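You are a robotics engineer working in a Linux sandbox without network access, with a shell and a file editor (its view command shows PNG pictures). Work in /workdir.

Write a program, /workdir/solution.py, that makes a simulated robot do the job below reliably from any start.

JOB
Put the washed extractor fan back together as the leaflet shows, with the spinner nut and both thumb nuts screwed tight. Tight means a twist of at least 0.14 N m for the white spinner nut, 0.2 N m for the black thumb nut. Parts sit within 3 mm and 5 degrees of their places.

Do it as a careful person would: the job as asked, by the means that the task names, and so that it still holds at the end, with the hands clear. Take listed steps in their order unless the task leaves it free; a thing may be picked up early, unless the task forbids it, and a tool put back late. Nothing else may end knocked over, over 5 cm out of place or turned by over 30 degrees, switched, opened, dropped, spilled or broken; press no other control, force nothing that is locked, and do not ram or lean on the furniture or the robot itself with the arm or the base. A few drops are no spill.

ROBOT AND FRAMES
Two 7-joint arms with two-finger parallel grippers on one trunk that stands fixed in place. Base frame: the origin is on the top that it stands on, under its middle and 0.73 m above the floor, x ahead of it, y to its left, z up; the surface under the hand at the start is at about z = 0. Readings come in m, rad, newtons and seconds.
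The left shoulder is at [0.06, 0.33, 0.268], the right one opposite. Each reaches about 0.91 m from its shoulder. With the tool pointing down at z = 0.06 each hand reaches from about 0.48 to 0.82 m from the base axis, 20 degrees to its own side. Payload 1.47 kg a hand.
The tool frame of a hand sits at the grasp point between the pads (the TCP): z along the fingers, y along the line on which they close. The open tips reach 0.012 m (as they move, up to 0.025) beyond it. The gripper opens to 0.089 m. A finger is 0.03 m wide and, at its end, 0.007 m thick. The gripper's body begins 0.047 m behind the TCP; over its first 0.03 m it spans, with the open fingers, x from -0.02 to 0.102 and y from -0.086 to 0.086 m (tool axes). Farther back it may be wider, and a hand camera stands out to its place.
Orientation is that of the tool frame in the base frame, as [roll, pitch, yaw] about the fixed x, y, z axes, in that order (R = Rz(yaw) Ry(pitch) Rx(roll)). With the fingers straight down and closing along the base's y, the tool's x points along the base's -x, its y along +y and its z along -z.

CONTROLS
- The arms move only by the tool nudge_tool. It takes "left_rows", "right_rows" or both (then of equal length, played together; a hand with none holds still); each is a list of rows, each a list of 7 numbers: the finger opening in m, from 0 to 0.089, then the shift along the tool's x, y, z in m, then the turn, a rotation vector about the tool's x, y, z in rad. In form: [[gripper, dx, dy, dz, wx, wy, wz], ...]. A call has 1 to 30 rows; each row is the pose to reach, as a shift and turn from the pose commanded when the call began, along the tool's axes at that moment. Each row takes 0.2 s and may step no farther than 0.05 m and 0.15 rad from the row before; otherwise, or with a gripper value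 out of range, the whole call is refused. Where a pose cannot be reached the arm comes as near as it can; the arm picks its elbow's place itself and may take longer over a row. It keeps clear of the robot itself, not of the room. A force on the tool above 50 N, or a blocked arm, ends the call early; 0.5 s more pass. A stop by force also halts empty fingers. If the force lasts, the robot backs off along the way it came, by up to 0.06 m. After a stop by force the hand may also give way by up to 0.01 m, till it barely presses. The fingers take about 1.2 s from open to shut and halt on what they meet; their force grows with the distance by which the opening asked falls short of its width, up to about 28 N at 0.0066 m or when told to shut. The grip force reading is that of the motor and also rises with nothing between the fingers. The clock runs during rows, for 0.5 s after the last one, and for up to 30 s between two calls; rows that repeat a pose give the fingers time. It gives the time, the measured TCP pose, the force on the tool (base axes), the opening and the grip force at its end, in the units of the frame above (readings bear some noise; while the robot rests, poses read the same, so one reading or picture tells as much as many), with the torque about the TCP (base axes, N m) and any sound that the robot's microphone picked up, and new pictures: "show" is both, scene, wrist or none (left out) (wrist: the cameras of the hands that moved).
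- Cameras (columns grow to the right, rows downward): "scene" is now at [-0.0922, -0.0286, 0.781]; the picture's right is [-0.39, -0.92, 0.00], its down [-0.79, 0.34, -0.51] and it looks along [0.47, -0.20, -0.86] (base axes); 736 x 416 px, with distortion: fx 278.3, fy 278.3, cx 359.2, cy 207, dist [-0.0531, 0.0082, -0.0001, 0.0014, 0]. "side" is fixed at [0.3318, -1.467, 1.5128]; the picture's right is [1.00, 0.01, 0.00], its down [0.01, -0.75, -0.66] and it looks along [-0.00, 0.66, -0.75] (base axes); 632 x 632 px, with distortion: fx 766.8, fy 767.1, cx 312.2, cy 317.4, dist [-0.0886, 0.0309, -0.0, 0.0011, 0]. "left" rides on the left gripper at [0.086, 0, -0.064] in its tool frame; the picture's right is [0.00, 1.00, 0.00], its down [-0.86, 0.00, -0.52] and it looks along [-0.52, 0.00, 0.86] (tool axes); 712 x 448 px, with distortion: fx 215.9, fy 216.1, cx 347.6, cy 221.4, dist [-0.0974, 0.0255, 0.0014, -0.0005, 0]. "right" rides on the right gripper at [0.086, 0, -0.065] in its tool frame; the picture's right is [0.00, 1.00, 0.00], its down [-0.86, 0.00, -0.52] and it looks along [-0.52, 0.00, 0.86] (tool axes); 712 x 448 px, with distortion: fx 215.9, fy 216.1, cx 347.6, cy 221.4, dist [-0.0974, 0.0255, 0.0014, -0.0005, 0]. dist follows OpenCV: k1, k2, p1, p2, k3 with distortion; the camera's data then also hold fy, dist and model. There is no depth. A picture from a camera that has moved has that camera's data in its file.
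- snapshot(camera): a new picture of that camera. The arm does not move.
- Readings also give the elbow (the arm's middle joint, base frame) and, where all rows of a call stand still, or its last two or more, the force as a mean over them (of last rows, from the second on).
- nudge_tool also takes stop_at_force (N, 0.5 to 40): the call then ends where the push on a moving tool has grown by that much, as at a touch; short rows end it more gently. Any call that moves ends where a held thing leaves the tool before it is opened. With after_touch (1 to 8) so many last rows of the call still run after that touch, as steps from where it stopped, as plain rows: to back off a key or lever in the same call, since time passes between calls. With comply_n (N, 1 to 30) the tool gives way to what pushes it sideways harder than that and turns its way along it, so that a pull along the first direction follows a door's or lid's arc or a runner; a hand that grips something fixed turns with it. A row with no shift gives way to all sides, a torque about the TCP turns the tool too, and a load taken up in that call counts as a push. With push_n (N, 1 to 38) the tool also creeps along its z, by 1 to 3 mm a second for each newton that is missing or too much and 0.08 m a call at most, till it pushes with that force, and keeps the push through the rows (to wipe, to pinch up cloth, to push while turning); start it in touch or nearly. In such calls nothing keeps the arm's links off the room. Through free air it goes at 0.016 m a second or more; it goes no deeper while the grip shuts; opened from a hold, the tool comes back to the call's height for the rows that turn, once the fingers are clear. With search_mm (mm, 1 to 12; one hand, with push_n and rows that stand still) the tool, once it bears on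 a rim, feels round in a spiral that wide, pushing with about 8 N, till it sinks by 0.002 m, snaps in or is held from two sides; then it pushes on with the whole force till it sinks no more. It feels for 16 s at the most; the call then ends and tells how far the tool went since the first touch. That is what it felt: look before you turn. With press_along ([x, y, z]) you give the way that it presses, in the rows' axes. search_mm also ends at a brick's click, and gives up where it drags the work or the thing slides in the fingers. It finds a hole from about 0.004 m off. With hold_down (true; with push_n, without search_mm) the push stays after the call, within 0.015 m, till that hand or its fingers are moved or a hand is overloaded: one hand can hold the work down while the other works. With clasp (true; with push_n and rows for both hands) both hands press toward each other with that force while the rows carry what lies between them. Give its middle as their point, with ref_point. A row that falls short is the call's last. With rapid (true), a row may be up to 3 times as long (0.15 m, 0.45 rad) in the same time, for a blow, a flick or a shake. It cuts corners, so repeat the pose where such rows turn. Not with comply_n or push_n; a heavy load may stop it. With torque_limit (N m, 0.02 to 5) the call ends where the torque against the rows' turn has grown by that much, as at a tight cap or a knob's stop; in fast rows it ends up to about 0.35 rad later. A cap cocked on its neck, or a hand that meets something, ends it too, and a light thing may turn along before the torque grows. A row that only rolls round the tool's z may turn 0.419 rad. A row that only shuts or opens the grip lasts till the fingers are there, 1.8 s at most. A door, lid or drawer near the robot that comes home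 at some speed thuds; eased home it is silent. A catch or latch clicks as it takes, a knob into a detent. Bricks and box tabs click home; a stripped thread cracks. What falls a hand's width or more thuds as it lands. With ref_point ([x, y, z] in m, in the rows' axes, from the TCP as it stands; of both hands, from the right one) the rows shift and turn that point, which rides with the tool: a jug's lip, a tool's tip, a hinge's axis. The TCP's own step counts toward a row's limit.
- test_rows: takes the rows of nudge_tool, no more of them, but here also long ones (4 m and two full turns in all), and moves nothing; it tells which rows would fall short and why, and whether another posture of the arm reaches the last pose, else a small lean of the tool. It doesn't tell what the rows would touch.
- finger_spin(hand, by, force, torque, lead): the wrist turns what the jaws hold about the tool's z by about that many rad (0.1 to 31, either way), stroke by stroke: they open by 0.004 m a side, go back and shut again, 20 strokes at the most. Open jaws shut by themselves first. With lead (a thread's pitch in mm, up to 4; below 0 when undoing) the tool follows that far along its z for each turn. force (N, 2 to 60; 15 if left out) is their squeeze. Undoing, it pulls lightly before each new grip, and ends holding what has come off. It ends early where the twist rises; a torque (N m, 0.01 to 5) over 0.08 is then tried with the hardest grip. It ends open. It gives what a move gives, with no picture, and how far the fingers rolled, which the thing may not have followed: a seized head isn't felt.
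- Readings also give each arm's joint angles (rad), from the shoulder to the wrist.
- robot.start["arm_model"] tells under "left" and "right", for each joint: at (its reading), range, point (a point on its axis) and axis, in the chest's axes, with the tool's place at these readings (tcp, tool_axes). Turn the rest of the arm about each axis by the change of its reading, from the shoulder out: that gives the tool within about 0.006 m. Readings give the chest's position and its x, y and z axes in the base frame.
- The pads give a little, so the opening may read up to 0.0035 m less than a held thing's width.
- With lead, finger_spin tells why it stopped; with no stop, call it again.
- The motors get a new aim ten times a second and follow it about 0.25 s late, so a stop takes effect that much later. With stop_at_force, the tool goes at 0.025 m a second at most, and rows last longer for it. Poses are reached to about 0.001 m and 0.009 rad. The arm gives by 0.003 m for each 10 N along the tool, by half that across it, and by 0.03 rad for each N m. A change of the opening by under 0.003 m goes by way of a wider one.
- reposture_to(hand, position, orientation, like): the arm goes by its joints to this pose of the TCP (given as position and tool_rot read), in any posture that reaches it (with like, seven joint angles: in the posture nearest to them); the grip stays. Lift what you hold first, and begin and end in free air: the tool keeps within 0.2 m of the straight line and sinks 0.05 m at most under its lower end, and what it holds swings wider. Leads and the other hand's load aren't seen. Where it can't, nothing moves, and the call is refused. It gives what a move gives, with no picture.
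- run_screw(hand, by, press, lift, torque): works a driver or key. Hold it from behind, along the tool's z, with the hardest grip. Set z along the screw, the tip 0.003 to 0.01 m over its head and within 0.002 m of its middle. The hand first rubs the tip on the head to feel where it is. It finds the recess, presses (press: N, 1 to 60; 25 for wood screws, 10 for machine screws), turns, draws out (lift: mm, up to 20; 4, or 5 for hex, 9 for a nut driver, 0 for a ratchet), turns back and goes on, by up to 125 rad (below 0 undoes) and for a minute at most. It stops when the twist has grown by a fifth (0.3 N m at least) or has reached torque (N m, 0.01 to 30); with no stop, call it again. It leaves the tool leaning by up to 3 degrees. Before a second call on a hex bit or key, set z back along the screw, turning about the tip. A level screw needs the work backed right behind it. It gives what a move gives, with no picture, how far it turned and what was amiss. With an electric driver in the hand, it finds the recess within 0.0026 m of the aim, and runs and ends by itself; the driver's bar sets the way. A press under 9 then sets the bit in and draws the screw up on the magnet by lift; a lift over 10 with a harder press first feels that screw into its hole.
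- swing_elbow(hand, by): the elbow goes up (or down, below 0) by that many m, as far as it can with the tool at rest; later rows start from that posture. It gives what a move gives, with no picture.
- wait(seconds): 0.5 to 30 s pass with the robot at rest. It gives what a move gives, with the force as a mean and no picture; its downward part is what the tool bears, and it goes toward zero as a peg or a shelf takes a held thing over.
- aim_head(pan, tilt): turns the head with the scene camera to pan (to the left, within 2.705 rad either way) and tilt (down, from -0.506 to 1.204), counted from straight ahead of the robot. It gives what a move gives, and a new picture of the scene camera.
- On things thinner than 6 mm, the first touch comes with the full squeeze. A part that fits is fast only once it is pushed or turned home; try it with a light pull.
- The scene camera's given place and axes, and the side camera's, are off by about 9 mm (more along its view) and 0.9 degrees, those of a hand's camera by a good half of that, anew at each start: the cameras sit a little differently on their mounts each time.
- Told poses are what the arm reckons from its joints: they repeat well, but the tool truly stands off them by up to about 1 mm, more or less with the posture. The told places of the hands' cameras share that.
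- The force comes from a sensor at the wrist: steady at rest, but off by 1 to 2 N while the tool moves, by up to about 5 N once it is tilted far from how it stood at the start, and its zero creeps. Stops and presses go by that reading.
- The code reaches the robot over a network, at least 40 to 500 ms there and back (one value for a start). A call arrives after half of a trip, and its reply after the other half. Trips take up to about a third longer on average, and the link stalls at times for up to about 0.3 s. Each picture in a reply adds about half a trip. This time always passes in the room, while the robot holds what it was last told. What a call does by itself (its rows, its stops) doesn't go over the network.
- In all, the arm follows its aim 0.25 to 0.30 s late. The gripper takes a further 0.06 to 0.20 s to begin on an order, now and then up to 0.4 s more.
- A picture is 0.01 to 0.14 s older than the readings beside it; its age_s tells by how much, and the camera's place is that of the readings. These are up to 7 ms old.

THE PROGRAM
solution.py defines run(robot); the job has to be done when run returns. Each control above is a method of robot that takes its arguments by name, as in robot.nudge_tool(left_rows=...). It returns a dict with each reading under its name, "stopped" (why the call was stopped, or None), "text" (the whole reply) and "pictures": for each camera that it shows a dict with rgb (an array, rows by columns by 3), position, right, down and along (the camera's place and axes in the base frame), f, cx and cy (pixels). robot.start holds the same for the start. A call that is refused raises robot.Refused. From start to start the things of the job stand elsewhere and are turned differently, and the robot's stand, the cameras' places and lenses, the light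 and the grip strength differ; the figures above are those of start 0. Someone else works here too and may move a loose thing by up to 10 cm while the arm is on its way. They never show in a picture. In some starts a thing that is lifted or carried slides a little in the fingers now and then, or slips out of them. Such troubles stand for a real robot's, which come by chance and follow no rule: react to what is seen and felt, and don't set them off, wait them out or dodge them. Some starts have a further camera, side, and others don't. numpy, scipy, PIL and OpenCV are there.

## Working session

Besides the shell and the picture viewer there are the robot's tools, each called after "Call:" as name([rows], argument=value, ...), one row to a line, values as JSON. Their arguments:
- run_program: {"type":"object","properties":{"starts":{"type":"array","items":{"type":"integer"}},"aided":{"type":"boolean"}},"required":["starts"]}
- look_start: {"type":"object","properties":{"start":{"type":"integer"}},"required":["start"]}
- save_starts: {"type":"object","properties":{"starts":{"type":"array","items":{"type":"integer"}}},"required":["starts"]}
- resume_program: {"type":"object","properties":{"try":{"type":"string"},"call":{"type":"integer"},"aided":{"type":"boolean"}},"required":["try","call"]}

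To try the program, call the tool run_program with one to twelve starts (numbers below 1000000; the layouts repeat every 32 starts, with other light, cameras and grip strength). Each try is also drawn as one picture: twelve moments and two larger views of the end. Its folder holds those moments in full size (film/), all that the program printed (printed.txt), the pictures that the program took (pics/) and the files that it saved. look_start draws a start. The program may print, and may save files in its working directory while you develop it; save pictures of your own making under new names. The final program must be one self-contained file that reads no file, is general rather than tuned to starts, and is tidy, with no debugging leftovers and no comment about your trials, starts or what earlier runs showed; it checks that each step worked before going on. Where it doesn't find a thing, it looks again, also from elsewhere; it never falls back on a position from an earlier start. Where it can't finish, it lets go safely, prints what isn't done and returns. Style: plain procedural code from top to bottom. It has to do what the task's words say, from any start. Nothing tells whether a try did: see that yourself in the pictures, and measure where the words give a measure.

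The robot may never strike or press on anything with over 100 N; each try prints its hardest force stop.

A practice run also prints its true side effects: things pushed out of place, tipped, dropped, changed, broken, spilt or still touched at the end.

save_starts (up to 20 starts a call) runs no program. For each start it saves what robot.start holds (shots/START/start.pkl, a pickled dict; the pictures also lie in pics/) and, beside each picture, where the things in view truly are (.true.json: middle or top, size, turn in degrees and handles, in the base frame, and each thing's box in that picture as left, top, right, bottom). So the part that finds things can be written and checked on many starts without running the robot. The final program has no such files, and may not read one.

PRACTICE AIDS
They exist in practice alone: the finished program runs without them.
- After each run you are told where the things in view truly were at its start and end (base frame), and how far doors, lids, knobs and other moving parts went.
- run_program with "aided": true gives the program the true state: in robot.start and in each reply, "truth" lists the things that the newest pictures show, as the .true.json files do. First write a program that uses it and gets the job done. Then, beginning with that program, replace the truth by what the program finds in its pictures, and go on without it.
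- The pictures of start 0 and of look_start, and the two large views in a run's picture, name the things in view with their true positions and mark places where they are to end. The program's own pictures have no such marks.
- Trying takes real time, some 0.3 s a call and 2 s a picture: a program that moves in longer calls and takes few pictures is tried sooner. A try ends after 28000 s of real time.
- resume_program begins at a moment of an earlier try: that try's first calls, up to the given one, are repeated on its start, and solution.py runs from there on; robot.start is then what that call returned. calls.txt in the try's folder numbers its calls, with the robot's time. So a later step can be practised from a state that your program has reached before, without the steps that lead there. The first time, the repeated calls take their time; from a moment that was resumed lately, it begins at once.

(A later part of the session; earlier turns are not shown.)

Call:
run_program(starts=[64,78,83,84,87,95,71,35,69,104,82,76], aided=true)

```text
start 64: the program ran to its end; ended at 1213 s after 412 calls; force stops 2, the hardest at 50 N; side effects: none; picture: runs/033_start64/film.png
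truly, at the start (base frame, m): extractor fan frame middle [0.301, -0.201, 0.057], turned -90.0 degrees; black shaft collar middle [0.156, -0.462, 0.006], turned -16.0 degrees; blue propeller middle [0.266, -0.415, 0.017], turned -90.0 degrees; orange oil trap middle [0.376, -0.384, 0.019], turned 82.0 degrees; white front panel middle [0.308, 0.054, 0.015], turned -90.0 degrees; cream louvre slat middle [0.202, -0.59, 0.014], turned -90.0 degrees; cream louvre slat middle [0.224, -0.59, 0.014], turned -90.0 degrees; cream louvre slat middle [0.246, -0.59, 0.014], turned -90.0 degrees; cream louvre slat middle [0.268, -0.59, 0.014], turned -90.0 degrees; cream louvre slat middle [0.29, -0.59, 0.014], turned -90.0 degrees; cream louvre slat middle [0.312, -0.59, 0.014], turned -90.0 degrees; cream louvre slat middle [0.334, -0.59, 0.014], turned -90.0 degrees; silver clamp bar middle [0.308, 0.259, 0.02], turned -90.0 degrees; silver clamp bar middle [0.308, 0.203, 0.02], turned -90.0 degrees; white spinner nut middle [0.526, -0.532, 0.01], turned -6.0 degrees; black thumb nut middle [0.399, -0.516, 0.012], turned 44.0 degrees
truly, at the end (base frame, m): extractor fan frame middle [0.3, -0.201, 0.057], turned -90.0 degrees; blue propeller middle [0.324, -0.203, 0.053], turned -124.0 degrees; orange oil trap middle [0.189, -0.2, 0.059], turned -90.0 degrees; white front panel middle [0.321, -0.202, 0.095], turned -90.0 degrees; cream louvre slat middle [0.388, -0.202, 0.099], turned -90.0 degrees; cream louvre slat middle [0.343, -0.202, 0.099], turned -90.0 degrees; cream louvre slat middle [0.255, -0.203, 0.099], turned -90.0 degrees; cream louvre slat middle [0.366, -0.202, 0.099], turned -90.0 degrees; cream louvre slat middle [0.321, -0.204, 0.099], turned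 -90.0 degrees; cream louvre slat middle [0.299, -0.203, 0.099], turned -90.0 degrees; cream louvre slat middle [0.277, -0.203, 0.099], turned -89.0 degrees; silver clamp bar middle [0.322, -0.104, 0.105], turned -89.0 degrees; silver clamp bar middle [0.321, -0.3, 0.105], turned -89.0 degrees; white spinner nut middle [0.322, -0.201, 0.077], turned 132.0 degrees; black thumb nut middle [0.321, -0.299, 0.11], turned 150.0 degrees; black thumb nut middle [0.322, -0.103, 0.11], turned -8.0 degrees
The fan is put together and its three nuts are tight.

start 78: the program ran to its end; ended at 1273 s after 493 calls; force stops 0; side effects: none; picture: runs/033_start78/film.png
truly, at the start (base frame, m): extractor fan frame middle [0.307, -0.2, 0.057], turned -90.0 degrees; black shaft collar middle [0.403, -0.37, 0.01], turned -90.0 degrees; blue propeller middle [0.266, -0.415, 0.017], turned -90.0 degrees; orange oil trap middle [0.405, -0.625, 0.019], turned -90.0 degrees; white front panel middle [0.303, 0.059, 0.015], turned -91.0 degrees; cream louvre slat middle [0.202, -0.59, 0.014], turned -90.0 degrees; cream louvre slat middle [0.224, -0.59, 0.014], turned -90.0 degrees; cream louvre slat middle [0.246, -0.59, 0.014], turned -90.0 degrees; cream louvre slat middle [0.268, -0.59, 0.014], turned -90.0 degrees; cream louvre slat middle [0.29, -0.59, 0.014], turned -90.0 degrees; cream louvre slat middle [0.312, -0.59, 0.014], turned -90.0 degrees; cream louvre slat middle [0.334, -0.59, 0.014], turned -90.0 degrees; silver clamp bar middle [0.306, 0.264, 0.02], turned -91.0 degrees; silver clamp bar middle [0.305, 0.208, 0.02], turned -91.0 degrees; white spinner nut middle [0.134, -0.396, 0.01], turned -145.0 degrees; black thumb nut middle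 [0.151, -0.492, 0.008], turned -63.0 degrees
truly, at the end (base frame, m): extractor fan frame middle [0.307, -0.201, 0.057], turned -90.0 degrees; black shaft collar middle [0.328, -0.2, 0.034], turned 24.0 degrees; blue propeller middle [0.328, -0.198, 0.053], turned 0.0 degrees; orange oil trap middle [0.196, -0.201, 0.059], turned 90.0 degrees; white front panel middle [0.328, -0.202, 0.095], turned -89.0 degrees; cream louvre slat middle [0.329, -0.203, 0.099], turned -89.0 degrees; cream louvre slat middle [0.394, -0.201, 0.099], turned -89.0 degrees; cream louvre slat middle [0.35, -0.201, 0.099], turned -89.0 degrees; cream louvre slat middle [0.372, -0.201, 0.099], turned -89.0 degrees; cream louvre slat middle [0.284, -0.202, 0.099], turned -89.0 degrees; cream louvre slat middle [0.306, -0.202, 0.099], turned -89.0 degrees; cream louvre slat middle [0.263, -0.202, 0.099], turned -89.0 degrees; silver clamp bar middle [0.328, -0.103, 0.105], turned -89.0 degrees; silver clamp bar middle [0.328, -0.3, 0.105], turned -89.0 degrees; white spinner nut middle [0.134, -0.396, 0.01], turned -145.0 degrees; black thumb nut middle [0.329, -0.103, 0.11], turned -46.0 degrees
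as stopped on its way (stopped in row 19 (right hand): the arm was blocked (arm near the robot's body); the commanded pose is now the measured one); trying again
the right hand was stopped on its way (stopped in row 19 (right hand): the arm was blocked (arm near the robot's body); the commanded pose is now the measured one); trying again
the right hand was stopped on its way (stopped in row 19 (right hand): the arm was blocked (arm near the robot's body); the commanded pose is now the measured one); trying again
the right hand was stopped on its way (stopped in row 18 (right hand): the arm was blocked (arm near the robot's body); the commanded pose is now the measured one); trying again
the right hand was stopped on its way (stopped in row 19 (right hand): the arm was blocked (arm near the robot's body); the commanded pose is now the measured one); trying again
the right hand was stopped on its way (stopped in row 18 (right hand): the arm was blocked (arm near the robot's body); the commanded pose is now the measured one); trying again
the right hand was stopped on its way (stopped in row 18 (right hand): the arm was blocked (arm near the robot's body); the commanded pose is now the measured one); trying again
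the right hand was stopped on its way (stopped in row 18 (right hand): the arm was blocked (arm near the robot's body); the commanded pose is now the measured one); trying again
the right hand was stopped on its way (stopped in row 18 (right hand): the arm was blocked (arm near the robot's body); the commanded pose is now the measured one); trying again
the right hand was stopped on its way (stopped in row 18 (right hand): the arm was blocked (arm near the robot's body); the commanded pose is now the measured one); trying again
the right hand was stopped on its way (stopped in row 19 (right hand): the arm was blocked (arm near the robot's body); the commanded pose is now the measured one); trying again
the right hand was stopped on its way (stopped in row 19 (right hand): the arm was blocked (arm near the robot's body); the commanded pose is now the measured one); trying again
the right hand was stopped on its way (stopped in row 19 (right hand): the arm was blocked (arm near the robot's body); the commanded pose is now the measured one); trying again
SKIPPED the spinner nut is not in place
the oil trap does not go into its place; trying again
the oil trap does not go into its place; trying again
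The fan is put together and its three nuts are tight.

start 83: the program ran to its end; ended at 1277 s after 411 calls; force stops 0; side effects: none; picture: runs/033_start83/film.png
truly, at the start (base frame, m): extractor fan frame middle [0.307, 0.1, 0.057], turned -90.0 degrees; black shaft collar middle [0.398, -0.049, 0.01], turned 53.0 degrees; blue propeller middle [0.266, -0.115, 0.017], turned -90.0 degrees; orange oil trap middle [0.391, -0.284, 0.019], turned 131.0 degrees; white front panel middle [0.308, 0.354, 0.015], turned -90.0 degrees; cream louvre slat middle [0.202, -0.29, 0.014], turned -90.0 degrees; cream louvre slat middle [0.224, -0.29, 0.014], turned -90.0 degrees; cream louvre slat middle [0.246, -0.29, 0.014], turned -90.0 degrees; cream louvre slat middle [0.268, -0.29, 0.014], turned -90.0 degrees; cream louvre slat middle [0.29, -0.29, 0.014], turned -90.0 degrees; cream louvre slat middle [0.312, -0.29, 0.014], turned -90.0 degrees; cream louvre slat middle [0.334, -0.29, 0.014], turned -90.0 degrees; silver clamp bar middle [0.308, 0.559, 0.02], turned -90.0 degrees; silver clamp bar middle [0.308, 0.503, 0.02], turned -90.0 degrees; white spinner nut middle [0.52, -0.334, 0.01], turned -63.0 degrees; black thumb nut middle [0.084, -0.222, 0.008], turned -121.0 degrees
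truly, at the end (base frame, m): extractor fan frame middle [0.307, 0.1, 0.057], turned -90.0 degrees; black shaft collar middle [0.329, 0.1, 0.034], turned 89.0 degrees; blue propeller middle [0.328, 0.097, 0.053], turned 176.0 degrees; orange oil trap middle [0.197, 0.101, 0.059], turned -89.0 degrees; white front panel middle [0.328, 0.1, 0.095], turned -90.0 degrees; cream louvre slat middle [0.35, 0.1, 0.099], turned -89.0 degrees; cream louvre slat middle [0.306, 0.1, 0.099], turned -89.0 degrees; cream louvre slat middle [0.372, 0.1, 0.099], turned -90.0 degrees; cream louvre slat middle [0.394, 0.1, 0.099], turned -90.0 degrees; cream louvre slat middle [0.284, 0.101, 0.099], turned -90.0 degrees; cream louvre slat middle [0.328, 0.102, 0.099], turned -90.0 degrees; cream louvre slat middle [0.262, 0.1, 0.099], turned -90.0 degrees; silver clamp bar middle [0.329, 0.199, 0.105], turned 91.0 degrees; silver clamp bar middle [0.329, 0.002, 0.105], turned 91.0 degrees; white spinner nut middle [0.329, 0.1, 0.077], turned 47.0 degrees; black thumb nut middle [0.329, 0.198, 0.11], turned -75.0 degrees
The fan is put together and its three nuts are tight.

start 84: the program ran to its end; ended at 1277 s after 458 calls; force stops 0; side effects: none; picture: runs/033_start84/film.png
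truly, at the start (base frame, m): extractor fan frame middle [0.307, 0.0, 0.057], turned -90.0 degrees; black shaft collar middle [0.488, -0.416, 0.006], turned -123.0 degrees; blue propeller middle [0.281, -0.206, 0.017], turned 0.0 degrees; orange oil trap middle [0.405, -0.425, 0.019], turned -90.0 degrees; white front panel middle [0.307, 0.255, 0.015], turned -90.0 degrees; cream louvre slat middle [0.202, -0.39, 0.014], turned -90.0 degrees; cream louvre slat middle [0.224, -0.39, 0.014], turned -90.0 degrees; cream louvre slat middle [0.246, -0.39, 0.014], turned -90.0 degrees; cream louvre slat middle [0.268, -0.39, 0.014], turned -90.0 degrees; cream louvre slat middle [0.29, -0.39, 0.014], turned -90.0 degrees; cream louvre slat middle [0.312, -0.39, 0.014], turned -90.0 degrees; cream louvre slat middle [0.334, -0.39, 0.014], turned -90.0 degrees; silver clamp bar middle [0.308, 0.46, 0.02], turned -90.0 degrees; silver clamp bar middle [0.308, 0.404, 0.02], turned -90.0 degrees; white spinner nut middle [0.145, -0.147, 0.01], turned 97.0 degrees; black thumb nut middle [0.503, -0.355, 0.008], turned 84.0 degrees
truly, at the end (base frame, m): extractor fan frame middle [0.307, 0.0, 0.057], turned -90.0 degrees; black shaft collar middle [0.329, 0.0, 0.034], turned -34.0 degrees; blue propeller middle [0.329, -0.002, 0.053], turned -168.0 degrees; orange oil trap middle [0.196, -0.001, 0.059], turned 90.0 degrees; white front panel middle [0.33, 0.0, 0.095], turned -90.0 degrees; cream louvre slat middle [0.395, 0.002, 0.099], turned -90.0 degrees; cream louvre slat middle [0.351, 0.002, 0.099], turned -90.0 degrees; cream louvre slat middle [0.33, 0.002, 0.099], turned -90.0 degrees; cream louvre slat middle [0.374, 0.001, 0.099], turned -90.0 degrees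; cream louvre slat middle [0.264, 0.001, 0.099], turned -90.0 degrees; cream louvre slat middle [0.308, 0.001, 0.099], turned -90.0 degrees; cream louvre slat middle [0.286, 0.001, 0.099], turned -90.0 degrees; silver clamp bar middle [0.329, -0.098, 0.105], turned -89.0 degrees; silver clamp bar middle [0.329, 0.098, 0.105], turned -89.0 degrees; white spinner nut middle [0.329, 0.0, 0.077], turned -67.0 degrees; black thumb nut middle [0.329, 0.098, 0.11], turned 137.0 degrees
a finger came down on something beside the spinner nut; trying again
a finger came down on something beside the spinner nut; trying again
a finger came down on something beside the spinner nut; trying again
a finger came down on something beside the spinner nut; trying again
The fan is put together and its three nuts are tight.

start 87: the program ran to its end; ended at 1419 s after 428 calls; force stops 0; side effects: none; picture: runs/033_start87/film.png
truly, at the start (base frame, m): extractor fan frame middle [0.357, 0.05, 0.057], turned -90.0 degrees; black shaft collar middle [0.425, -0.097, 0.01], turned 77.0 degrees; blue propeller middle [0.316, -0.165, 0.017], turned -90.0 degrees; orange oil trap middle [0.455, -0.375, 0.019], turned -90.0 degrees; white front panel middle [0.358, 0.304, 0.015], turned -90.0 degrees; cream louvre slat middle [0.252, -0.34, 0.014], turned -90.0 degrees; cream louvre slat middle [0.274, -0.34, 0.014], turned -90.0 degrees; cream louvre slat middle [0.296, -0.34, 0.014], turned -90.0 degrees; cream louvre slat middle [0.318, -0.34, 0.014], turned -90.0 degrees; cream louvre slat middle [0.34, -0.34, 0.014], turned -90.0 degrees; cream louvre slat middle [0.362, -0.34, 0.014], turned -90.0 degrees; cream louvre slat middle [0.384, -0.34,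 0.014], turned -90.0 degrees; silver clamp bar middle [0.358, 0.509, 0.02], turned -90.0 degrees; silver clamp bar middle [0.358, 0.453, 0.02], turned -90.0 degrees; white spinner nut middle [0.139, -0.134, 0.01], turned 137.0 degrees; black thumb nut middle [0.551, -0.251, 0.008], turned 11.0 degrees
truly, at the end (base frame, m): extractor fan frame middle [0.362, 0.047, 0.057], turned -85.0 degrees; blue propeller middle [0.381, 0.05, 0.053], turned 72.0 degrees; orange oil trap middle [0.251, 0.038, 0.059], turned 95.0 degrees; white front panel middle [0.385, 0.049, 0.095], turned -85.0 degrees; cream louvre slat middle [0.384, 0.048, 0.099], turned -85.0 degrees; cream louvre slat middle [0.428, 0.053, 0.099], turned -85.0 degrees; cream louvre slat middle [0.341, 0.047, 0.099], turned -85.0 degrees; cream louvre slat middle [0.45, 0.055, 0.099], turned -85.0 degrees; cream louvre slat middle [0.363, 0.046, 0.099], turned -85.0 degrees; cream louvre slat middle [0.406, 0.052, 0.099], turned -85.0 degrees; cream louvre slat middle [0.319, 0.045, 0.099], turned -85.0 degrees; silver clamp bar middle [0.392, -0.049, 0.105], turned -84.0 degrees; silver clamp bar middle [0.376, 0.147, 0.105], turned -84.0 degrees; white spinner nut middle [0.384, 0.049, 0.077], turned 116.0 degrees; black thumb nut middle [0.375, 0.147, 0.11], turned 78.0 degrees; black thumb nut middle [0.392, -0.049, 0.11], turned 123.0 degrees
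The fan is put together and its three nuts are tight.

start 95: the program ran to its end; ended at 1342 s after 407 calls; force stops 0; side effects: none; picture: runs/033_start95/film.png
truly, at the start (base frame, m): extractor fan frame middle [0.307, 0.0, 0.057], turned -90.0 degrees; black shaft collar middle [0.118, -0.001, 0.006], turned -29.0 degrees; blue propeller middle [0.253, -0.205, 0.017], turned -169.0 degrees; orange oil trap middle [0.377, -0.419, 0.019], turned 92.0 degrees; white front panel middle [0.308, 0.254, 0.015], turned -90.0 degrees; cream louvre slat middle [0.202, -0.39, 0.014], turned -90.0 degrees; cream louvre slat middle [0.224, -0.39, 0.014], turned -90.0 degrees; cream louvre slat middle [0.246, -0.39, 0.014], turned -90.0 degrees; cream louvre slat middle [0.268, -0.39, 0.014], turned -90.0 degrees; cream louvre slat middle [0.29, -0.39, 0.014], turned -90.0 degrees; cream louvre slat middle [0.312, -0.39, 0.014], turned -90.0 degrees; cream louvre slat middle [0.334, -0.39, 0.014], turned -90.0 degrees; silver clamp bar middle [0.308, 0.459, 0.02], turned -90.0 degrees; silver clamp bar middle [0.308, 0.403, 0.02], turned -90.0 degrees; white spinner nut middle [0.508, -0.315, 0.01], turned 113.0 degrees; black thumb nut middle [0.479, -0.418, 0.008], turned 30.0 degrees
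truly, at the end (base frame, m): extractor fan frame middle [0.333, -0.007, 0.057], turned -73.0 degrees; black shaft collar middle [0.354, -0.001, 0.034], turned -139.0 degrees; blue propeller middle [0.354, -0.003, 0.053], turned -178.0 degrees; orange oil trap middle [0.227, -0.041, 0.059], turned -72.0 degrees; white front panel middle [0.354, 0.001, 0.095], turned -72.0 degrees; cream louvre slat middle [0.375, 0.008, 0.099], turned -72.0 degrees; cream louvre slat middle [0.417, 0.019, 0.099], turned -72.0 degrees; cream louvre slat middle [0.354, -0.001, 0.099], turned -72.0 degrees; cream louvre slat middle [0.396, 0.014, 0.099], turned -72.0 degrees; cream louvre slat middle [0.333, -0.006, 0.099], turned -72.0 degrees; cream louvre slat middle [0.291, -0.019, 0.099], turned -72.0 degrees; cream louvre slat middle [0.312, -0.013, 0.099], turned -72.0 degrees; silver clamp bar middle [0.324, 0.094, 0.105], turned -72.0 degrees; silver clamp bar middle [0.383, -0.094, 0.105], turned -72.0 degrees; white spinner nut middle [0.353, -0.001, 0.077], turned -121.0 degrees; black thumb nut middle [0.383, -0.094, 0.11], turned 51.0 degrees
The fan is put together and its three nuts are tight.

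start 71: the program ran to its end; ended at 1402 s after 477 calls; force stops 0; side effects: none; picture: runs/033_start71/film.png
truly, at the start (base frame, m): extractor fan frame middle [0.357, -0.2, 0.057], turned -90.0 degrees; black shaft collar middle [0.453, -0.571, 0.01], turned 124.0 degrees; blue propeller middle [0.316, -0.415, 0.017], turned -90.0 degrees; orange oil trap middle [0.541, -0.645, 0.015], turned -154.0 degrees; white front panel middle [0.358, 0.054, 0.015], turned -90.0 degrees; cream louvre slat middle [0.252, -0.59, 0.014], turned -90.0 degrees; cream louvre slat middle [0.274, -0.59, 0.014], turned -90.0 degrees; cream louvre slat middle [0.296, -0.59, 0.014], turned -90.0 degrees; cream louvre slat middle [0.318, -0.59, 0.014], turned -90.0 degrees; cream louvre slat middle [0.34, -0.59, 0.014], turned -90.0 degrees; cream louvre slat middle [0.362, -0.59, 0.014], turned -90.0 degrees; cream louvre slat middle [0.384, -0.59, 0.014], turned -90.0 degrees; silver clamp bar middle [0.358, 0.259, 0.02], turned -90.0 degrees; silver clamp bar middle [0.249, 0.204, 0.021], turned -89.0 degrees; white spinner nut middle [0.442, -0.438, 0.014], turned -128.0 degrees; black thumb nut middle [0.564, -0.509, 0.008], turned -99.0 degrees
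truly, at the end (base frame, m): extractor fan frame middle [0.357, -0.199, 0.057], turned -90.0 degrees; black shaft collar middle [0.379, -0.2, 0.034], turned 45.0 degrees; blue propeller middle [0.379, -0.201, 0.053], turned -176.0 degrees; orange oil trap middle [0.246, -0.199, 0.059], turned -90.0 degrees; white front panel middle [0.38, -0.2, 0.095], turned -90.0 degrees; cream louvre slat middle [0.38, -0.199, 0.099], turned -90.0 degrees; cream louvre slat middle [0.424, -0.199, 0.099], turned -90.0 degrees; cream louvre slat middle [0.445, -0.199, 0.099], turned -90.0 degrees; cream louvre slat middle [0.358, -0.201, 0.099], turned -90.0 degrees; cream louvre slat middle [0.402, -0.199, 0.099], turned -90.0 degrees; cream louvre slat middle [0.336, -0.202, 0.099], turned -90.0 degrees; cream louvre slat middle [0.313, -0.199, 0.099], turned -90.0 degrees; silver clamp bar middle [0.379, -0.298, 0.105], turned -89.0 degrees; silver clamp bar middle [0.249, 0.204, 0.021], turned -89.0 degrees; white spinner nut middle [0.379, -0.199, 0.077], turned -5.0 degrees; black thumb nut middle [0.379, -0.297, 0.11], turned 51.0 degrees
the spinner nut is no longer where it was; trying again
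the slat does not go into its place; trying again
no hold is within reach; trying again
no hold is within reach; trying again
no hold is within reach; trying again
no hold is within reach; trying again
no hold is within reach; trying again
no hold is within reach; trying again
no hold is within reach; trying again
no hold is within reach; trying again
no hold is within reach; trying again
no hold is within reach; trying again
no hold is within reach; trying again
no hold is within reach; trying again
no hold is within reach; trying again
no hold is within reach; trying again
no hold is within reach; trying again
no hold is within reach; trying again
no hold is within reach; trying again
no hold is within reach; trying again
no hold is within reach; trying again
no hold is within reach; trying again
SKIPPED the clamp bar is not in place
The fan is put together and its three nuts are tight.

start 35: the program ran to its end; ended at 1216 s after 443 calls; force stops 0; side effects: none; picture: runs/033_start35/film.png
truly, at the start (base frame, m): extractor fan frame middle [0.307, -0.2, 0.057], turned -90.0 degrees; black shaft collar middle [0.403, -0.37, 0.01], turned -90.0 degrees; blue propeller middle [0.266, -0.415, 0.017], turned -90.0 degrees; orange oil trap middle [0.404, -0.585, 0.019], turned -111.0 degrees; white front panel middle [0.308, 0.054, 0.015], turned -90.0 degrees; cream louvre slat middle [0.202, -0.59, 0.014], turned -90.0 degrees; cream louvre slat middle [0.224, -0.59, 0.014], turned -90.0 degrees; cream louvre slat middle [0.246, -0.59, 0.014], turned -90.0 degrees; cream louvre slat middle [0.268, -0.59, 0.014], turned -90.0 degrees; cream louvre slat middle [0.29, -0.59, 0.014], turned -90.0 degrees; cream louvre slat middle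 [0.312, -0.59, 0.014], turned -90.0 degrees; cream louvre slat middle [0.334, -0.59, 0.014], turned -90.0 degrees; silver clamp bar middle [0.308, 0.259, 0.02], turned -90.0 degrees; silver clamp bar middle [0.308, 0.203, 0.02], turned -90.0 degrees; white spinner nut middle [0.403, -0.425, 0.014], turned -90.0 degrees; black thumb nut middle [0.498, -0.537, 0.008], turned 79.0 degrees
truly, at the end (base frame, m): extractor fan frame middle [0.306, -0.2, 0.057], turned -90.0 degrees; black shaft collar middle [0.328, -0.2, 0.034], turned -12.0 degrees; blue propeller middle [0.329, -0.198, 0.053], turned -30.0 degrees; orange oil trap middle [0.196, -0.199, 0.059], turned 89.0 degrees; white front panel middle [0.328, -0.2, 0.095], turned -91.0 degrees; cream louvre slat middle [0.284, -0.199, 0.099], turned -91.0 degrees; cream louvre slat middle [0.395, -0.199, 0.099], turned -91.0 degrees; cream louvre slat middle [0.35, -0.201, 0.099], turned -91.0 degrees; cream louvre slat middle [0.306, -0.199, 0.099], turned -91.0 degrees; cream louvre slat middle [0.372, -0.201, 0.099], turned -91.0 degrees; cream louvre slat middle [0.329, -0.201, 0.099], turned -91.0 degrees; cream louvre slat middle [0.262, -0.199, 0.099], turned -91.0 degrees; silver clamp bar middle [0.328, -0.297, 0.105], turned -90.0 degrees; silver clamp bar middle [0.33, -0.101, 0.105], turned -90.0 degrees; white spinner nut middle [0.328, -0.2, 0.077], turned -44.0 degrees; black thumb nut middle [0.328, -0.102, 0.11], turned -139.0 degrees
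the collar is no longer where it was; trying again
the fan does not stay put; trying again
the fan does not stay put; trying again
The fan is put together and its three nuts are tight.

start 69: the program ran to its end; ended at 1396 s after 407 calls; force stops 1, the hardest at 50 N; side effects: none; picture: runs/033_start69/film.png
truly, at the start (base frame, m): extractor fan frame middle [0.307, -0.2, 0.057], turned -90.0 degrees; black shaft collar middle [0.132, -0.458, 0.006], turned -4.0 degrees; blue propeller middle [0.266, -0.415, 0.017], turned -90.0 degrees; orange oil trap middle [0.405, -0.625, 0.019], turned -90.0 degrees; white front panel middle [0.308, 0.054, 0.015], turned -90.0 degrees; cream louvre slat middle [0.202, -0.59, 0.014], turned -90.0 degrees; cream louvre slat middle [0.224, -0.59, 0.014], turned -90.0 degrees; cream louvre slat middle [0.246, -0.59, 0.014], turned -90.0 degrees; cream louvre slat middle [0.268, -0.59, 0.014], turned -90.0 degrees; cream louvre slat middle [0.29, -0.59, 0.014], turned -90.0 degrees; cream louvre slat middle [0.312, -0.59, 0.014], turned -90.0 degrees; cream louvre slat middle [0.334, -0.59, 0.014], turned -90.0 degrees; silver clamp bar middle [0.308, 0.259, 0.02], turned -90.0 degrees; silver clamp bar middle [0.308, 0.203, 0.02], turned -90.0 degrees; white spinner nut middle [0.39, -0.422, 0.014], turned 93.0 degrees; black thumb nut middle [0.51, -0.595, 0.008], turned -51.0 degrees
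truly, at the end (base frame, m): extractor fan frame middle [0.307, -0.2, 0.057], turned -90.0 degrees; black shaft collar middle [0.328, -0.201, 0.034], turned 178.0 degrees; blue propeller middle [0.327, -0.199, 0.053], turned 43.0 degrees; orange oil trap middle [0.195, -0.199, 0.059], turned 90.0 degrees; white front panel middle [0.328, -0.202, 0.095], turned -90.0 degrees; cream louvre slat middle [0.306, -0.202, 0.099], turned -89.0 degrees; cream louvre slat middle [0.394, -0.202, 0.099], turned -89.0 degrees; cream louvre slat middle [0.373, -0.202, 0.099], turned -89.0 degrees; cream louvre slat middle [0.351, -0.201, 0.099], turned -89.0 degrees; cream louvre slat middle [0.285, -0.202, 0.099], turned -89.0 degrees; cream louvre slat middle [0.329, -0.201, 0.099], turned -90.0 degrees; cream louvre slat middle [0.262, -0.202, 0.099], turned -89.0 degrees; silver clamp bar middle [0.329, -0.103, 0.105], turned -89.0 degrees; silver clamp bar middle [0.328, -0.3, 0.105], turned -89.0 degrees; white spinner nut middle [0.328, -0.2, 0.077], turned -145.0 degrees; black thumb nut middle [0.329, -0.102, 0.11], turned 85.0 degrees
The fan is put together and its three nuts are tight.

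start 104: the program ran to its end; ended at 1313 s after 428 calls; force stops 0; side effects: none; picture: runs/033_start104/film.png
truly, at the start (base frame, m): extractor fan frame middle [0.357, 0.05, 0.057], turned -90.0 degrees; black shaft collar middle [0.417, -0.4, 0.01], turned -14.0 degrees; blue propeller middle [0.316, -0.165, 0.017], turned -90.0 degrees; orange oil trap middle [0.562, -0.367, 0.015], turned -91.0 degrees; white front panel middle [0.358, 0.304, 0.015], turned -90.0 degrees; cream louvre slat middle [0.252, -0.34, 0.014], turned -90.0 degrees; cream louvre slat middle [0.274, -0.34, 0.014], turned -90.0 degrees; cream louvre slat middle [0.296, -0.34, 0.014], turned -90.0 degrees; cream louvre slat middle [0.318, -0.34, 0.014], turned -90.0 degrees; cream louvre slat middle [0.34, -0.34, 0.014], turned -90.0 degrees; cream louvre slat middle [0.362, -0.34, 0.014], turned -90.0 degrees; cream louvre slat middle [0.384, -0.34, 0.014], turned -90.0 degrees; silver clamp bar middle [0.358, 0.509, 0.02], turned -90.0 degrees; silver clamp bar middle [0.358, 0.453, 0.02], turned -90.0 degrees; white spinner nut middle [0.18, -0.237, 0.01], turned 5.0 degrees; black thumb nut middle [0.463, -0.334, 0.012], turned -34.0 degrees
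truly, at the end (base frame, m): extractor fan frame middle [0.357, 0.05, 0.057], turned -90.0 degrees; black shaft collar middle [0.379, 0.05, 0.034], turned 168.0 degrees; blue propeller middle [0.378, 0.048, 0.053], turned 168.0 degrees; orange oil trap middle [0.245, 0.05, 0.059], turned 91.0 degrees; white front panel middle [0.377, 0.05, 0.095], turned -90.0 degrees; cream louvre slat middle [0.443, 0.051, 0.099], turned -90.0 degrees; cream louvre slat middle [0.356, 0.051, 0.099], turned -90.0 degrees; cream louvre slat middle [0.4, 0.05, 0.099], turned -90.0 degrees; cream louvre slat middle [0.422, 0.051, 0.099], turned -90.0 degrees; cream louvre slat middle [0.334, 0.051, 0.099], turned -90.0 degrees; cream louvre slat middle [0.312, 0.049, 0.099], turned -90.0 degrees; cream louvre slat middle [0.378, 0.052, 0.099], turned -90.0 degrees; silver clamp bar middle [0.378, -0.048, 0.105], turned -90.0 degrees; silver clamp bar middle [0.379, 0.149, 0.105], turned -90.0 degrees; white spinner nut middle [0.378, 0.05, 0.077], turned -27.0 degrees; black thumb nut middle [0.378, -0.048, 0.11], turned -5.0 degrees
the oil trap does not go into its place; trying again
The fan is put together and its three nuts are tight.

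start 82: the program ran to its end; ended at 1451 s after 522 calls; force stops 1, the hardest at 50 N; side effects: none; picture: runs/033_start82/film.png
truly, at the start (base frame, m): extractor fan frame middle [0.307, -0.2, 0.057], turned -90.0 degrees; black shaft collar middle [0.367, -0.353, 0.01], turned -123.0 degrees; blue propeller middle [0.266, -0.415, 0.017], turned -90.0 degrees; orange oil trap middle [0.404, -0.542, 0.019], turned 80.0 degrees; white front panel middle [0.308, 0.054, 0.015], turned -90.0 degrees; cream louvre slat middle [0.202, -0.59, 0.014], turned -90.0 degrees; cream louvre slat middle [0.224, -0.59, 0.014], turned -90.0 degrees; cream louvre slat middle [0.246, -0.59, 0.014], turned -90.0 degrees; cream louvre slat middle [0.268, -0.59, 0.014], turned -90.0 degrees; cream louvre slat middle [0.29, -0.59, 0.014], turned -90.0 degrees; cream louvre slat middle [0.312, -0.59, 0.014], turned -90.0 degrees; cream louvre slat middle [0.334, -0.59, 0.014], turned -90.0 degrees; silver clamp bar middle [0.308, 0.259, 0.02], turned -90.0 degrees; silver clamp bar middle [0.308, 0.203, 0.02], turned -90.0 degrees; white spinner nut middle [0.403, -0.425, 0.014], turned -90.0 degrees; black thumb nut middle [0.069, -0.508, 0.008], turned -28.0 degrees
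truly, at the end (base frame, m): extractor fan frame middle [0.306, -0.199, 0.057], turned -89.0 degrees; black shaft collar middle [0.328, -0.198, 0.034], turned 147.0 degrees; blue propeller middle [0.327, -0.201, 0.053], turned -163.0 degrees; orange oil trap middle [0.195, -0.202, 0.059], turned -88.0 degrees; white front panel middle [0.326, -0.197, 0.095], turned -88.0 degrees; cream louvre slat middle [0.327, -0.197, 0.099], turned -88.0 degrees; cream louvre slat middle [0.272, -0.207, 0.105], turned -82.0 degrees; cream louvre slat middle [0.37, -0.194, 0.099], turned -88.0 degrees; cream louvre slat middle [0.349, -0.195, 0.099], turned -88.0 degrees; cream louvre slat middle [0.305, -0.197, 0.099], turned -88.0 degrees; cream louvre slat middle [0.392, -0.195, 0.099], turned -88.0 degrees; cream louvre slat middle [0.282, -0.197, 0.099], turned -88.0 degrees; silver clamp bar middle [0.324, -0.099, 0.105], turned -88.0 degrees; silver clamp bar middle [0.33, -0.295, 0.105], turned -88.0 degrees; white spinner nut middle [0.327, -0.198, 0.077], turned 48.0 degrees; black thumb nut middle [0.33, -0.296, 0.11], turned 6.0 degrees
the slat does not go into its place; trying again
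the slat slipped out of the fingers; trying again
the slat does not go into its place; trying again
the slat is no longer where it was; trying again
the slat is no longer where it was; trying again
the left hand did not get hold of the slat; trying again
the left hand did not get hold of the slat; trying again
the clamp bar does not go into its place; trying again
The fan is put together and its three nuts are tight.

start 76: the program ran to its end; ended at 1403 s after 464 calls; force stops 0; side effects: none; picture: runs/033_start76/film.png
truly, at the start (base frame, m): extractor fan frame middle [0.307, -0.2, 0.057], turned -90.0 degrees; black shaft collar middle [0.114, -0.248, 0.006], turned -130.0 degrees; blue propeller middle [0.266, -0.415, 0.017], turned -90.0 degrees; orange oil trap middle [0.065, -0.527, 0.015], turned 75.0 degrees; white front panel middle [0.308, 0.054, 0.015], turned -90.0 degrees; cream louvre slat middle [0.202, -0.59, 0.014], turned -90.0 degrees; cream louvre slat middle [0.224, -0.59, 0.014], turned -90.0 degrees; cream louvre slat middle [0.246, -0.59, 0.014], turned -90.0 degrees; cream louvre slat middle [0.268, -0.59, 0.014], turned -90.0 degrees; cream louvre slat middle [0.29, -0.59, 0.014], turned -90.0 degrees; cream louvre slat middle [0.312, -0.59, 0.014], turned -90.0 degrees; cream louvre slat middle [0.334, -0.59, 0.014], turned -90.0 degrees; silver clamp bar middle [0.308, 0.259, 0.02], turned -90.0 degrees; silver clamp bar middle [0.308, 0.203, 0.02], turned -90.0 degrees; white spinner nut middle [0.407, -0.614, 0.014], turned -59.0 degrees; black thumb nut middle [0.367, -0.492, 0.012], turned 16.0 degrees
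truly, at the end (base frame, m): extractor fan frame middle [0.307, -0.2, 0.057], turned -90.0 degrees; black shaft collar middle [0.114, -0.248, 0.006], turned -130.0 degrees; blue propeller middle [0.325, -0.199, 0.041], turned 72.0 degrees; orange oil trap middle [0.195, -0.198, 0.059], turned -89.0 degrees; white front panel middle [0.328, -0.199, 0.095], turned -91.0 degrees; cream louvre slat middle [0.394, -0.199, 0.099], turned -91.0 degrees; cream louvre slat middle [0.284, -0.199, 0.099], turned -91.0 degrees; cream louvre slat middle [0.262, -0.197, 0.099], turned -91.0 degrees; cream louvre slat middle [0.306, -0.198, 0.099], turned -91.0 degrees; cream louvre slat middle [0.372, -0.198, 0.099], turned -90.0 degrees; cream louvre slat middle [0.35, -0.199, 0.099], turned -91.0 degrees; cream louvre slat middle [0.328, -0.198, 0.099], turned -91.0 degrees; silver clamp bar middle [0.329, -0.101, 0.105], turned -90.0 degrees; silver clamp bar middle [0.327, -0.296, 0.105], turned -90.0 degrees; white spinner nut middle [0.328, -0.2, 0.077], turned 167.0 degrees; black thumb nut middle [0.329, -0.102, 0.11], turned 137.0 degrees
no hold is within reach; trying again
no hold is within reach; trying again
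no hold is within reach; trying again
no hold is within reach; trying again
no hold is within reach; trying again
no hold is within reach; trying again
no hold is within reach; trying again
no hold is within reach; trying again
no hold is within reach; trying again
no hold is within reach; trying again
no hold is within reach; trying again
no hold is within reach; trying again
no hold is within reach; trying again
no hold is within reach; trying again
no hold is within reach; trying again
no hold is within reach; trying again
no hold is within reach; trying again
no hold is within reach; trying again
no hold is within reach; trying again
no hold is within reach; trying again
SKIPPED the collar is not in place
the propeller slipped out of the fingers; trying again
the slat does not go into its place; trying again
The fan is put together and its three nuts are tight.
```

```bash
cd /workdir
cp -r src src_033; for s in 64 69 82; do echo == $s; grep -n -B12 -A3 -i "above 50\|50 N" runs/033_start$s/calls_full.txt | grep -E "^[0-9]+.##|50 N|right_position|left_position|ft_force" | cut -c1-260 | head -24; done
```

```text
== 64
691-right_ft_force: [0.1, -0.6, 0.5]
702:## 50 nudge_tool {'right_rows': '1 rows, last [ 0.036 -0.     0.    -0.    -0.    -0.     0.   ]'} 
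704-left_position: [0.1389, 0.6816, 0.2803]
2411-right_ft_force: [-0.6, -0.2, 0.6]
2421-## 149 snapshot {'camera': 'left'} 
2423:## 150 nudge_tool {'left_rows': '10 rows, last [ 0.089   0.0407  0.0221  0.0399 -0.      0.0016 -1.2697]'} 
2425-left_position: [0.3009, -0.2211, 0.1493]
4102-right_position: [0.2913, -0.5892, 0.1749]
4104-right_ft_force: [-0.4, -0.5, 0.3]
4114:## 250 nudge_tool {'right_rows': '12 rows, last [ 0.     -0.3884 -0.0345  0.0316 -0.0003 -0.0012  0.0013]'} 
4116-left_position: [0.14, 0.6803, 0.2825]
5811-right_position: [0.139, -0.6808, 0.2808]
5813-right_ft_force: [-0.5, -0.1, 1.0]
5823:## 350 nudge_tool {'left_rows': '6 rows, last [ 0.     -0.0004 -0.      0.0262  0.      0.      0.    ]', 'stop_at_force': 3.0} 
5825-left_position: [0.2733, -0.1028, 0.1291]
6317-right_position: [0.3217, -0.2994, 0.1338]
6319-right_ft_force: [-3.3, -1.7, 1.7]
6328:stops so far: 1, the hardest at 50 N
6329:stopped: the force on the tool passed its limit at 50 N (the readings are from after the stop); the commanded pose is now the measured one
6332-## 377 finger_spin {'hand': 'right', 'by': 31, 'force': 15, 'torque': 0.27, 'lead': 0.01} 
6343-right_position: [0.3221, -0.2993, 0.1333]
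6345-right_ft_force: [-0.7, 0.3, 0.7]
6355:stops so far: 1, the hardest at 50 N
6358-## 378 finger_spin {'hand': 'right', 'by': 31, 'force': 15, 'torque': 0.27, 'lead': 0.01} 
== 69
1139-right_ft_force: [0.4, 0.1, -0.9]
1150:stops so far: 1, the hardest at 50 N
1151:stopped in row 1 (right hand): the force on the tool passed its limit at 50 N (the readings are from after the stop); the commanded pose is now the measured one
1152-## 75 nudge_tool {'right_rows': '1 rows, last [ 0.      0.      0.     -0.0095 -0.      0.     -0.    ]'} 
1154-left_position: [0.1388, 0.6814, 0.2798]
1162-right_position: [0.2644, -0.4138, 0.0523]
1164-right_ft_force: [-0.2, 0.2, -1.4]
1174:stops so far: 1, the hardest at 50 N
1175-## 76 nudge_tool {'right_rows': '7 rows, last [ 0.      0.0002  0.     -0.1225  0.     -0.     -0.    ]'} 
1177-left_position: [0.1388, 0.6814, 0.2798]
1185-right_position: [0.2639, -0.4142, 0.1759]
1187-right_ft_force: [0.2, 0.1, -1.3]
1197:stops so far: 1, the hardest at 50 N
1198-## 77 nudge_tool {'right_rows': '11 rows, last [ 0.     -0.1532 -0.1643  0.041   0.0018 -0.0002 -1.045 ]'} 
1200-left_position: [0.1388, 0.6814, 0.2798]
1208-right_position: [0.3296, -0.1988, 0.1341]
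1210-right_ft_force: [-0.1, -0.4, -1.2]
1220:stops so far: 1, the hardest at 50 N
1221-## 78 snapshot {'camera': 'right'} 
1223-## 79 nudge_tool {'right_rows': '1 rows, last [ 0.     -0.0001  0.0007  0.01   -0.0009 -0.0008 -0.0013]'} 
1233-right_position: [0.3295, -0.2002, 0.1241]
1235-right_ft_force: [-0.2, -0.1, -1.5]
1245:stops so far: 1, the hardest at 50 N
1246-## 80 nudge_tool {'right_rows': '10 rows, last [ 0.     -0.0002  0.      0.0471  0.     -0.     -0.    ]', 'stop_at_force': 3.0} 
== 82
4110-right_position: [0.225, -0.5904, 0.0424]
4112-right_ft_force: [0.1, -0.1, -0.1]
4122:## 250 nudge_tool {'right_rows': '1 rows, last [ 0.0075 -0.      0.      0.     -0.      0.     -0.    ]'} 
4124-left_position: [0.1398, 0.6812, 0.2807]
5624-right_ft_force: [-0.1, -0.1, 0.0]
5634-## 349 snapshot {'camera': 'right'} 
5636:## 350 nudge_tool {'right_rows': '1 rows, last [ 0.028  -0.0005  0.0021  0.0054 -0.0009  0.0005 -0.0051]'} 
5638-left_position: [0.1398, 0.6812, 0.2807]
8092-right_position: [0.329, -0.2978, 0.1362]
8094-right_ft_force: [-0.1, 0.2, -0.3]
8103:stops so far: 1, the hardest at 50 N
8104:stopped: the force on the tool passed its limit at 50 N (the readings are from after the stop); the commanded pose is now the measured one
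8107-## 483 finger_spin {'hand': 'right', 'by': 31, 'force': 15, 'torque': 0.27, 'lead': 0.01} 
8118-right_position: [0.3293, -0.2971, 0.1341]
8120-right_ft_force: [0.2, 0.0, -0.2]
8130:stops so far: 1, the hardest at 50 N
8133-## 484 finger_spin {'hand': 'right', 'by': 31, 'force': 15, 'torque': 0.27, 'lead': 0.01} 
8144-right_position: [0.3296, -0.2959, 0.1324]
8146-right_ft_force: [-0.1, -0.1, -0.1]
8156:stops so far: 1, the hardest at 50 N
8159-## 485 finger_spin {'hand': 'right', 'by': 31, 'force': 15, 'torque': 0.27, 'lead': 0.01} 
8170-right_position: [0.3289, -0.2971, 0.132]
8172-right_ft_force: [0.3, -0.2, -0.1]
8182:stops so far: 1, the hardest at 50 N
```

```bash
cd /workdir && cat tools/lg.sh; grep -v "spot \|likely\|tray " runs/033_start64/log.txt | cut -c1-230 | head -50
```

```text
#!/bin/bash
d=/workdir/runs/$1
grep -v 'checkpoint\|likely\|  spot\|  tray\|INSTALL.* 1 \(right\|left\)$' $d/log.txt | sed 's/np.float64//g; s/stop stopped in row/stop/; s/(right hand)//g; s/(left hand)//g; s/the [a-z]* tool went since the first touch//; s/| stopped.*//; s/: the force on the tool chang.*/force/; s/ stop None//g; s/ grip [0-9.]*//g; s/ M\[[^]]*\]//g; s/  */ /g; s/\[ /[/g; s/ \]/]/g; s/, /,/g' | cut -c1-${2:-220}; cat $d/printed.txt
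[0 c0 v-1] checkpoint 1
[0 c0 v-1] INSTALL collar 0 None
[40 c29 v12] frame right [ 323.2 -201.3    0.     0.3] [-1.   6.   4.2  0.   1.2 -0.3]
[57 c37 v15]   choice 0.98 [ 156.9 -464.2    2.     0.6] [ -4.5   0.  -30.3  -0.  -21.5  -0. ] 0 of 38
[64 c40 v16]   hover [ 156.5 -462.9   -1.8    0.6] 0.75 truth [([156, -462], [0, 12], 74.0, 0)]
[68 c43 v16]   shut [ 152.7 -463.7   30.     1. ] F[-0.7  0.   0.4] M[-0.01 -0.12 -0.01] gap 22.9 grip 28.0 stop None
[69 c44 v16]   load -0.2
[71 c45 v16] INSTALL collar 1 right
[71 c46 v16]   choice 0.1 [ 106.  -546.9    0.  -146.8] [ -4.2   0.  -30.   -0.  -21.5  -0. ] 0 of 557
[81 c49 v16]   set down [ 106.1 -547.    -0.1 -146.7] [ 109.7 -544.7   29.9 -146.7] F[ 0.1 -0.6  0.5] M[0.06 0.04 0.02] gap 22.6 grip 28.4 stop stopped in row 7 (right hand): the force on the tool changed
[84 c51 v16] INSTALL collar 2 None
[86 c54 v17]   choice 0.12 [ 106.8 -547.6    2.   -88.4] [  0.    0.  -27.5   0.    0.    0. ] 0 of 628
[91 c56 v18]   hover [ 107.2 -547.    -0.7  -88.4] 0.92 truth [([107, -546], [0, 12], -76.0, 0)]
[95 c59 v18]   shut [ 107.1 -547.5   27.7  -88.2] F[-0.3  0.1  0.3] M[-0.02 -0.04 -0.01] gap 23.3 grip 27.6 stop None
[96 c60 v18]   load 0.6
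[98 c61 v18] INSTALL collar 3 right
[102 c63 v19]   in hand [-0.4  1.2  0.   0.  -0.   0. ] 0.52 nominal [ 324.1 -201.2   93.5    0.4] truth [([323, -202], [93, 105], 13.0, 0)] gap 0.0233
[102 c63 v19]   track [ 322.6 -202.     0.     0.3] 0.85 192 truth [([301, -201], [0, 114], 0.0, 0)]
[108 c67 v19]   lowered 4.8 [ 323.4 -200.3   60.5    0.2] F[0.8 0.  0.2] M[-0.03 -0.09  0.  ] gap 23.3 grip 27.8 stop stopped in row 12 (right hand): the force on the tool change
[109 c68 v19]   pushed 0.3 [ 323.3 -200.9   56.     0.2] F[ 0.3 -1.4  5.6] M[-0.01 -0.04  0.  ] gap 23.3 grip 27.6 stop None
[112 c71 v20]   track [ 323.1 -201.6    0.     0.3] 0.85 192 truth [([301, -201], [0, 114], 0.0, 0)]
[112 c71 v20]   check [(np.float64(1.7), np.float64(0.6)), (np.float64(1.6), np.float64(0.6)), (np.float64(13.4), np.float64(0.08))] truth [([322, -201], [28, 40], 14.0, 0)]
[112 c71 v20] checkpoint 2
[112 c71 v20] INSTALL propeller 0 None
[119 c74 v21]   choice 1.04 [ 263.3 -415.5    1.9  -90. ] [  0.    0.  -38.5   0.    0.    0. ] 0 of 133
[122 c76 v22]   hover [ 263.6 -415.9    4.   -90. ] 0.83 truth [([266, -415], [4, 30], 0.0, 0)]
[126 c79 v22]   shut [ 264.3 -416.3   43.   -89.9] F[-1.1 -0.2  3.9] M[0.06 0.05 0.01] gap 40.0 grip 26.8 stop None
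[127 c80 v22]   load -0.5
[129 c81 v22] INSTALL propeller 1 right
[133 c83 v23]   in hand [-0.2  1.1  0.   0.   0.   0. ] 0.8 nominal [ 323.  -201.3   93.8    0.2] truth [([322, -199], [93, 119], 90.0, 0)] gap 0.04
[133 c83 v23]   track [ 322.5 -201.8    0.     0.3] 0.76 192 truth [([301, -201], [0, 114], 0.0, 0)]
[138 c86 v23]   lowered 0.1 [ 323.7 -200.2   79.1    0.1] F[-0.2 -0.6  1.3] M[ 0.06 -0.03  0.  ] gap 40.0 grip 27.3 stop stopped in row 10 (right hand): the force on the tool change
[140 c89 v24]   track [ 323.1 -201.9    0.     0.3] 0.88 192 truth [([301, -201], [0, 114], 0.0, 0)]
[140 c89 v24]   check [(np.float64(0.2), np.float64(0.56)), (np.float64(0.2), np.float64(0.54)), (np.float64(13.0), np.float64(0.1))] truth [([322, -198], [40, 66], 90.0, 0)]
[140 c89 v24] checkpoint 3
[140 c89 v24] INSTALL spinner nut 0 None
[146 c92 v25]   choice 0.12 [ 526.1 -535.3    3.4  -90. ] [  0.    0.  -28.5   0.    0.    0. ] 0 of 726
[150 c94 v26]   hover [ 526.2 -534.8    0.7  -90. ] 0.73 truth [([526, -532], [0, 20], 84.0, 0)]
[154 c97 v26]   shut [ 526.9 -534.1   28.6  -89.7] F[-0.2 -0.3  0. ] M[ 0.04 -0.03 -0.01] gap 31.4 grip 27.9 stop None
[155 c98 v26]   load 0.7
[157 c99 v26] INSTALL spinner nut 1 right
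[163 c102 v27]   in hand [-3.1  0.7  0.  -0.   0.   0. ] 0.61 nominal [ 323.5 -201.9   94.8   46.4] truth [([322, -203], [95, 115], 220.0, 0)] gap 0.0314
[163 c102 v27]   track [ 322.9 -201.7    0.     0.2] 0.9 192 truth [([301, -201], [0, 114], 0.0, 0)]
[165 c104 v27]   lowered 7.9 [ 323.3 -200.3  102.5   45.9] F[ 0.8 -0.1  0.5] M[ 0.06 -0.02  0.01] gap 31.4 grip 27.7 stop stopped in row 5 (right hand): the force on the tool changed
[169 c105 v27]   turned [ 322.2 -200.9   73.5  -68.5] [ 323.1 -201.4  102.1  -68.5] F[-2.9  3.4  3.3] M[ 0.05 -0.02  0.03] gap 31.4 grip 28.1 stop None
[170 c106 v27]   pulled [ 322.2 -200.9   73.5  -68.6] [ 323.1 -201.4  102.1  -68.6] F[-2.6  3.4  1.7] M[ 0.1  -0.04  0.02] gap 31.4 grip 28.1 stop stopped in row 1 (right hand): the force on the tool changed
[238 c110 v27]   spun [ 322.5 -200.6   92.2 -178.8] F[-0.5 -0.3  0.5] M[ 0.02 -0.09 -0.01] gap 47.4 grip 0.1 stop None fingers rolled: 17.628 | strokes: 7 17.628
[302 c111 v27]   spun [ 322.8 -200.4   92.  -179.1] F[-0.1 -0.5  0.4] M[ 0.06 -0.02 -0.01] gap 46.6 grip 0.0 stop None fingers rolled: 12.566 | strokes: 7 12.566
[338 c112 v27]   spun [ 322.9 -201.    92.3  -33.7] F[ 0.  -0.1  0.4] M[0.01 0.   0.  ] gap 47.7 grip 0.1 stop the twist at the wrist rose to the torque asked for fingers rolled: 4.503 | strokes: 4 | stopped: the twist at the wris
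[351 c113 v27]   spun [ 323.  -201.    92.2  -36.3] F[-0.5 -0.4  0.7] M[ 0.05 -0.08 -0.01] gap 47.4 grip 0.1 stop the twist at the wrist rose to the torque asked for fingers rolled: 0.017 | strokes: 2 | stopped: the twist at the w
```

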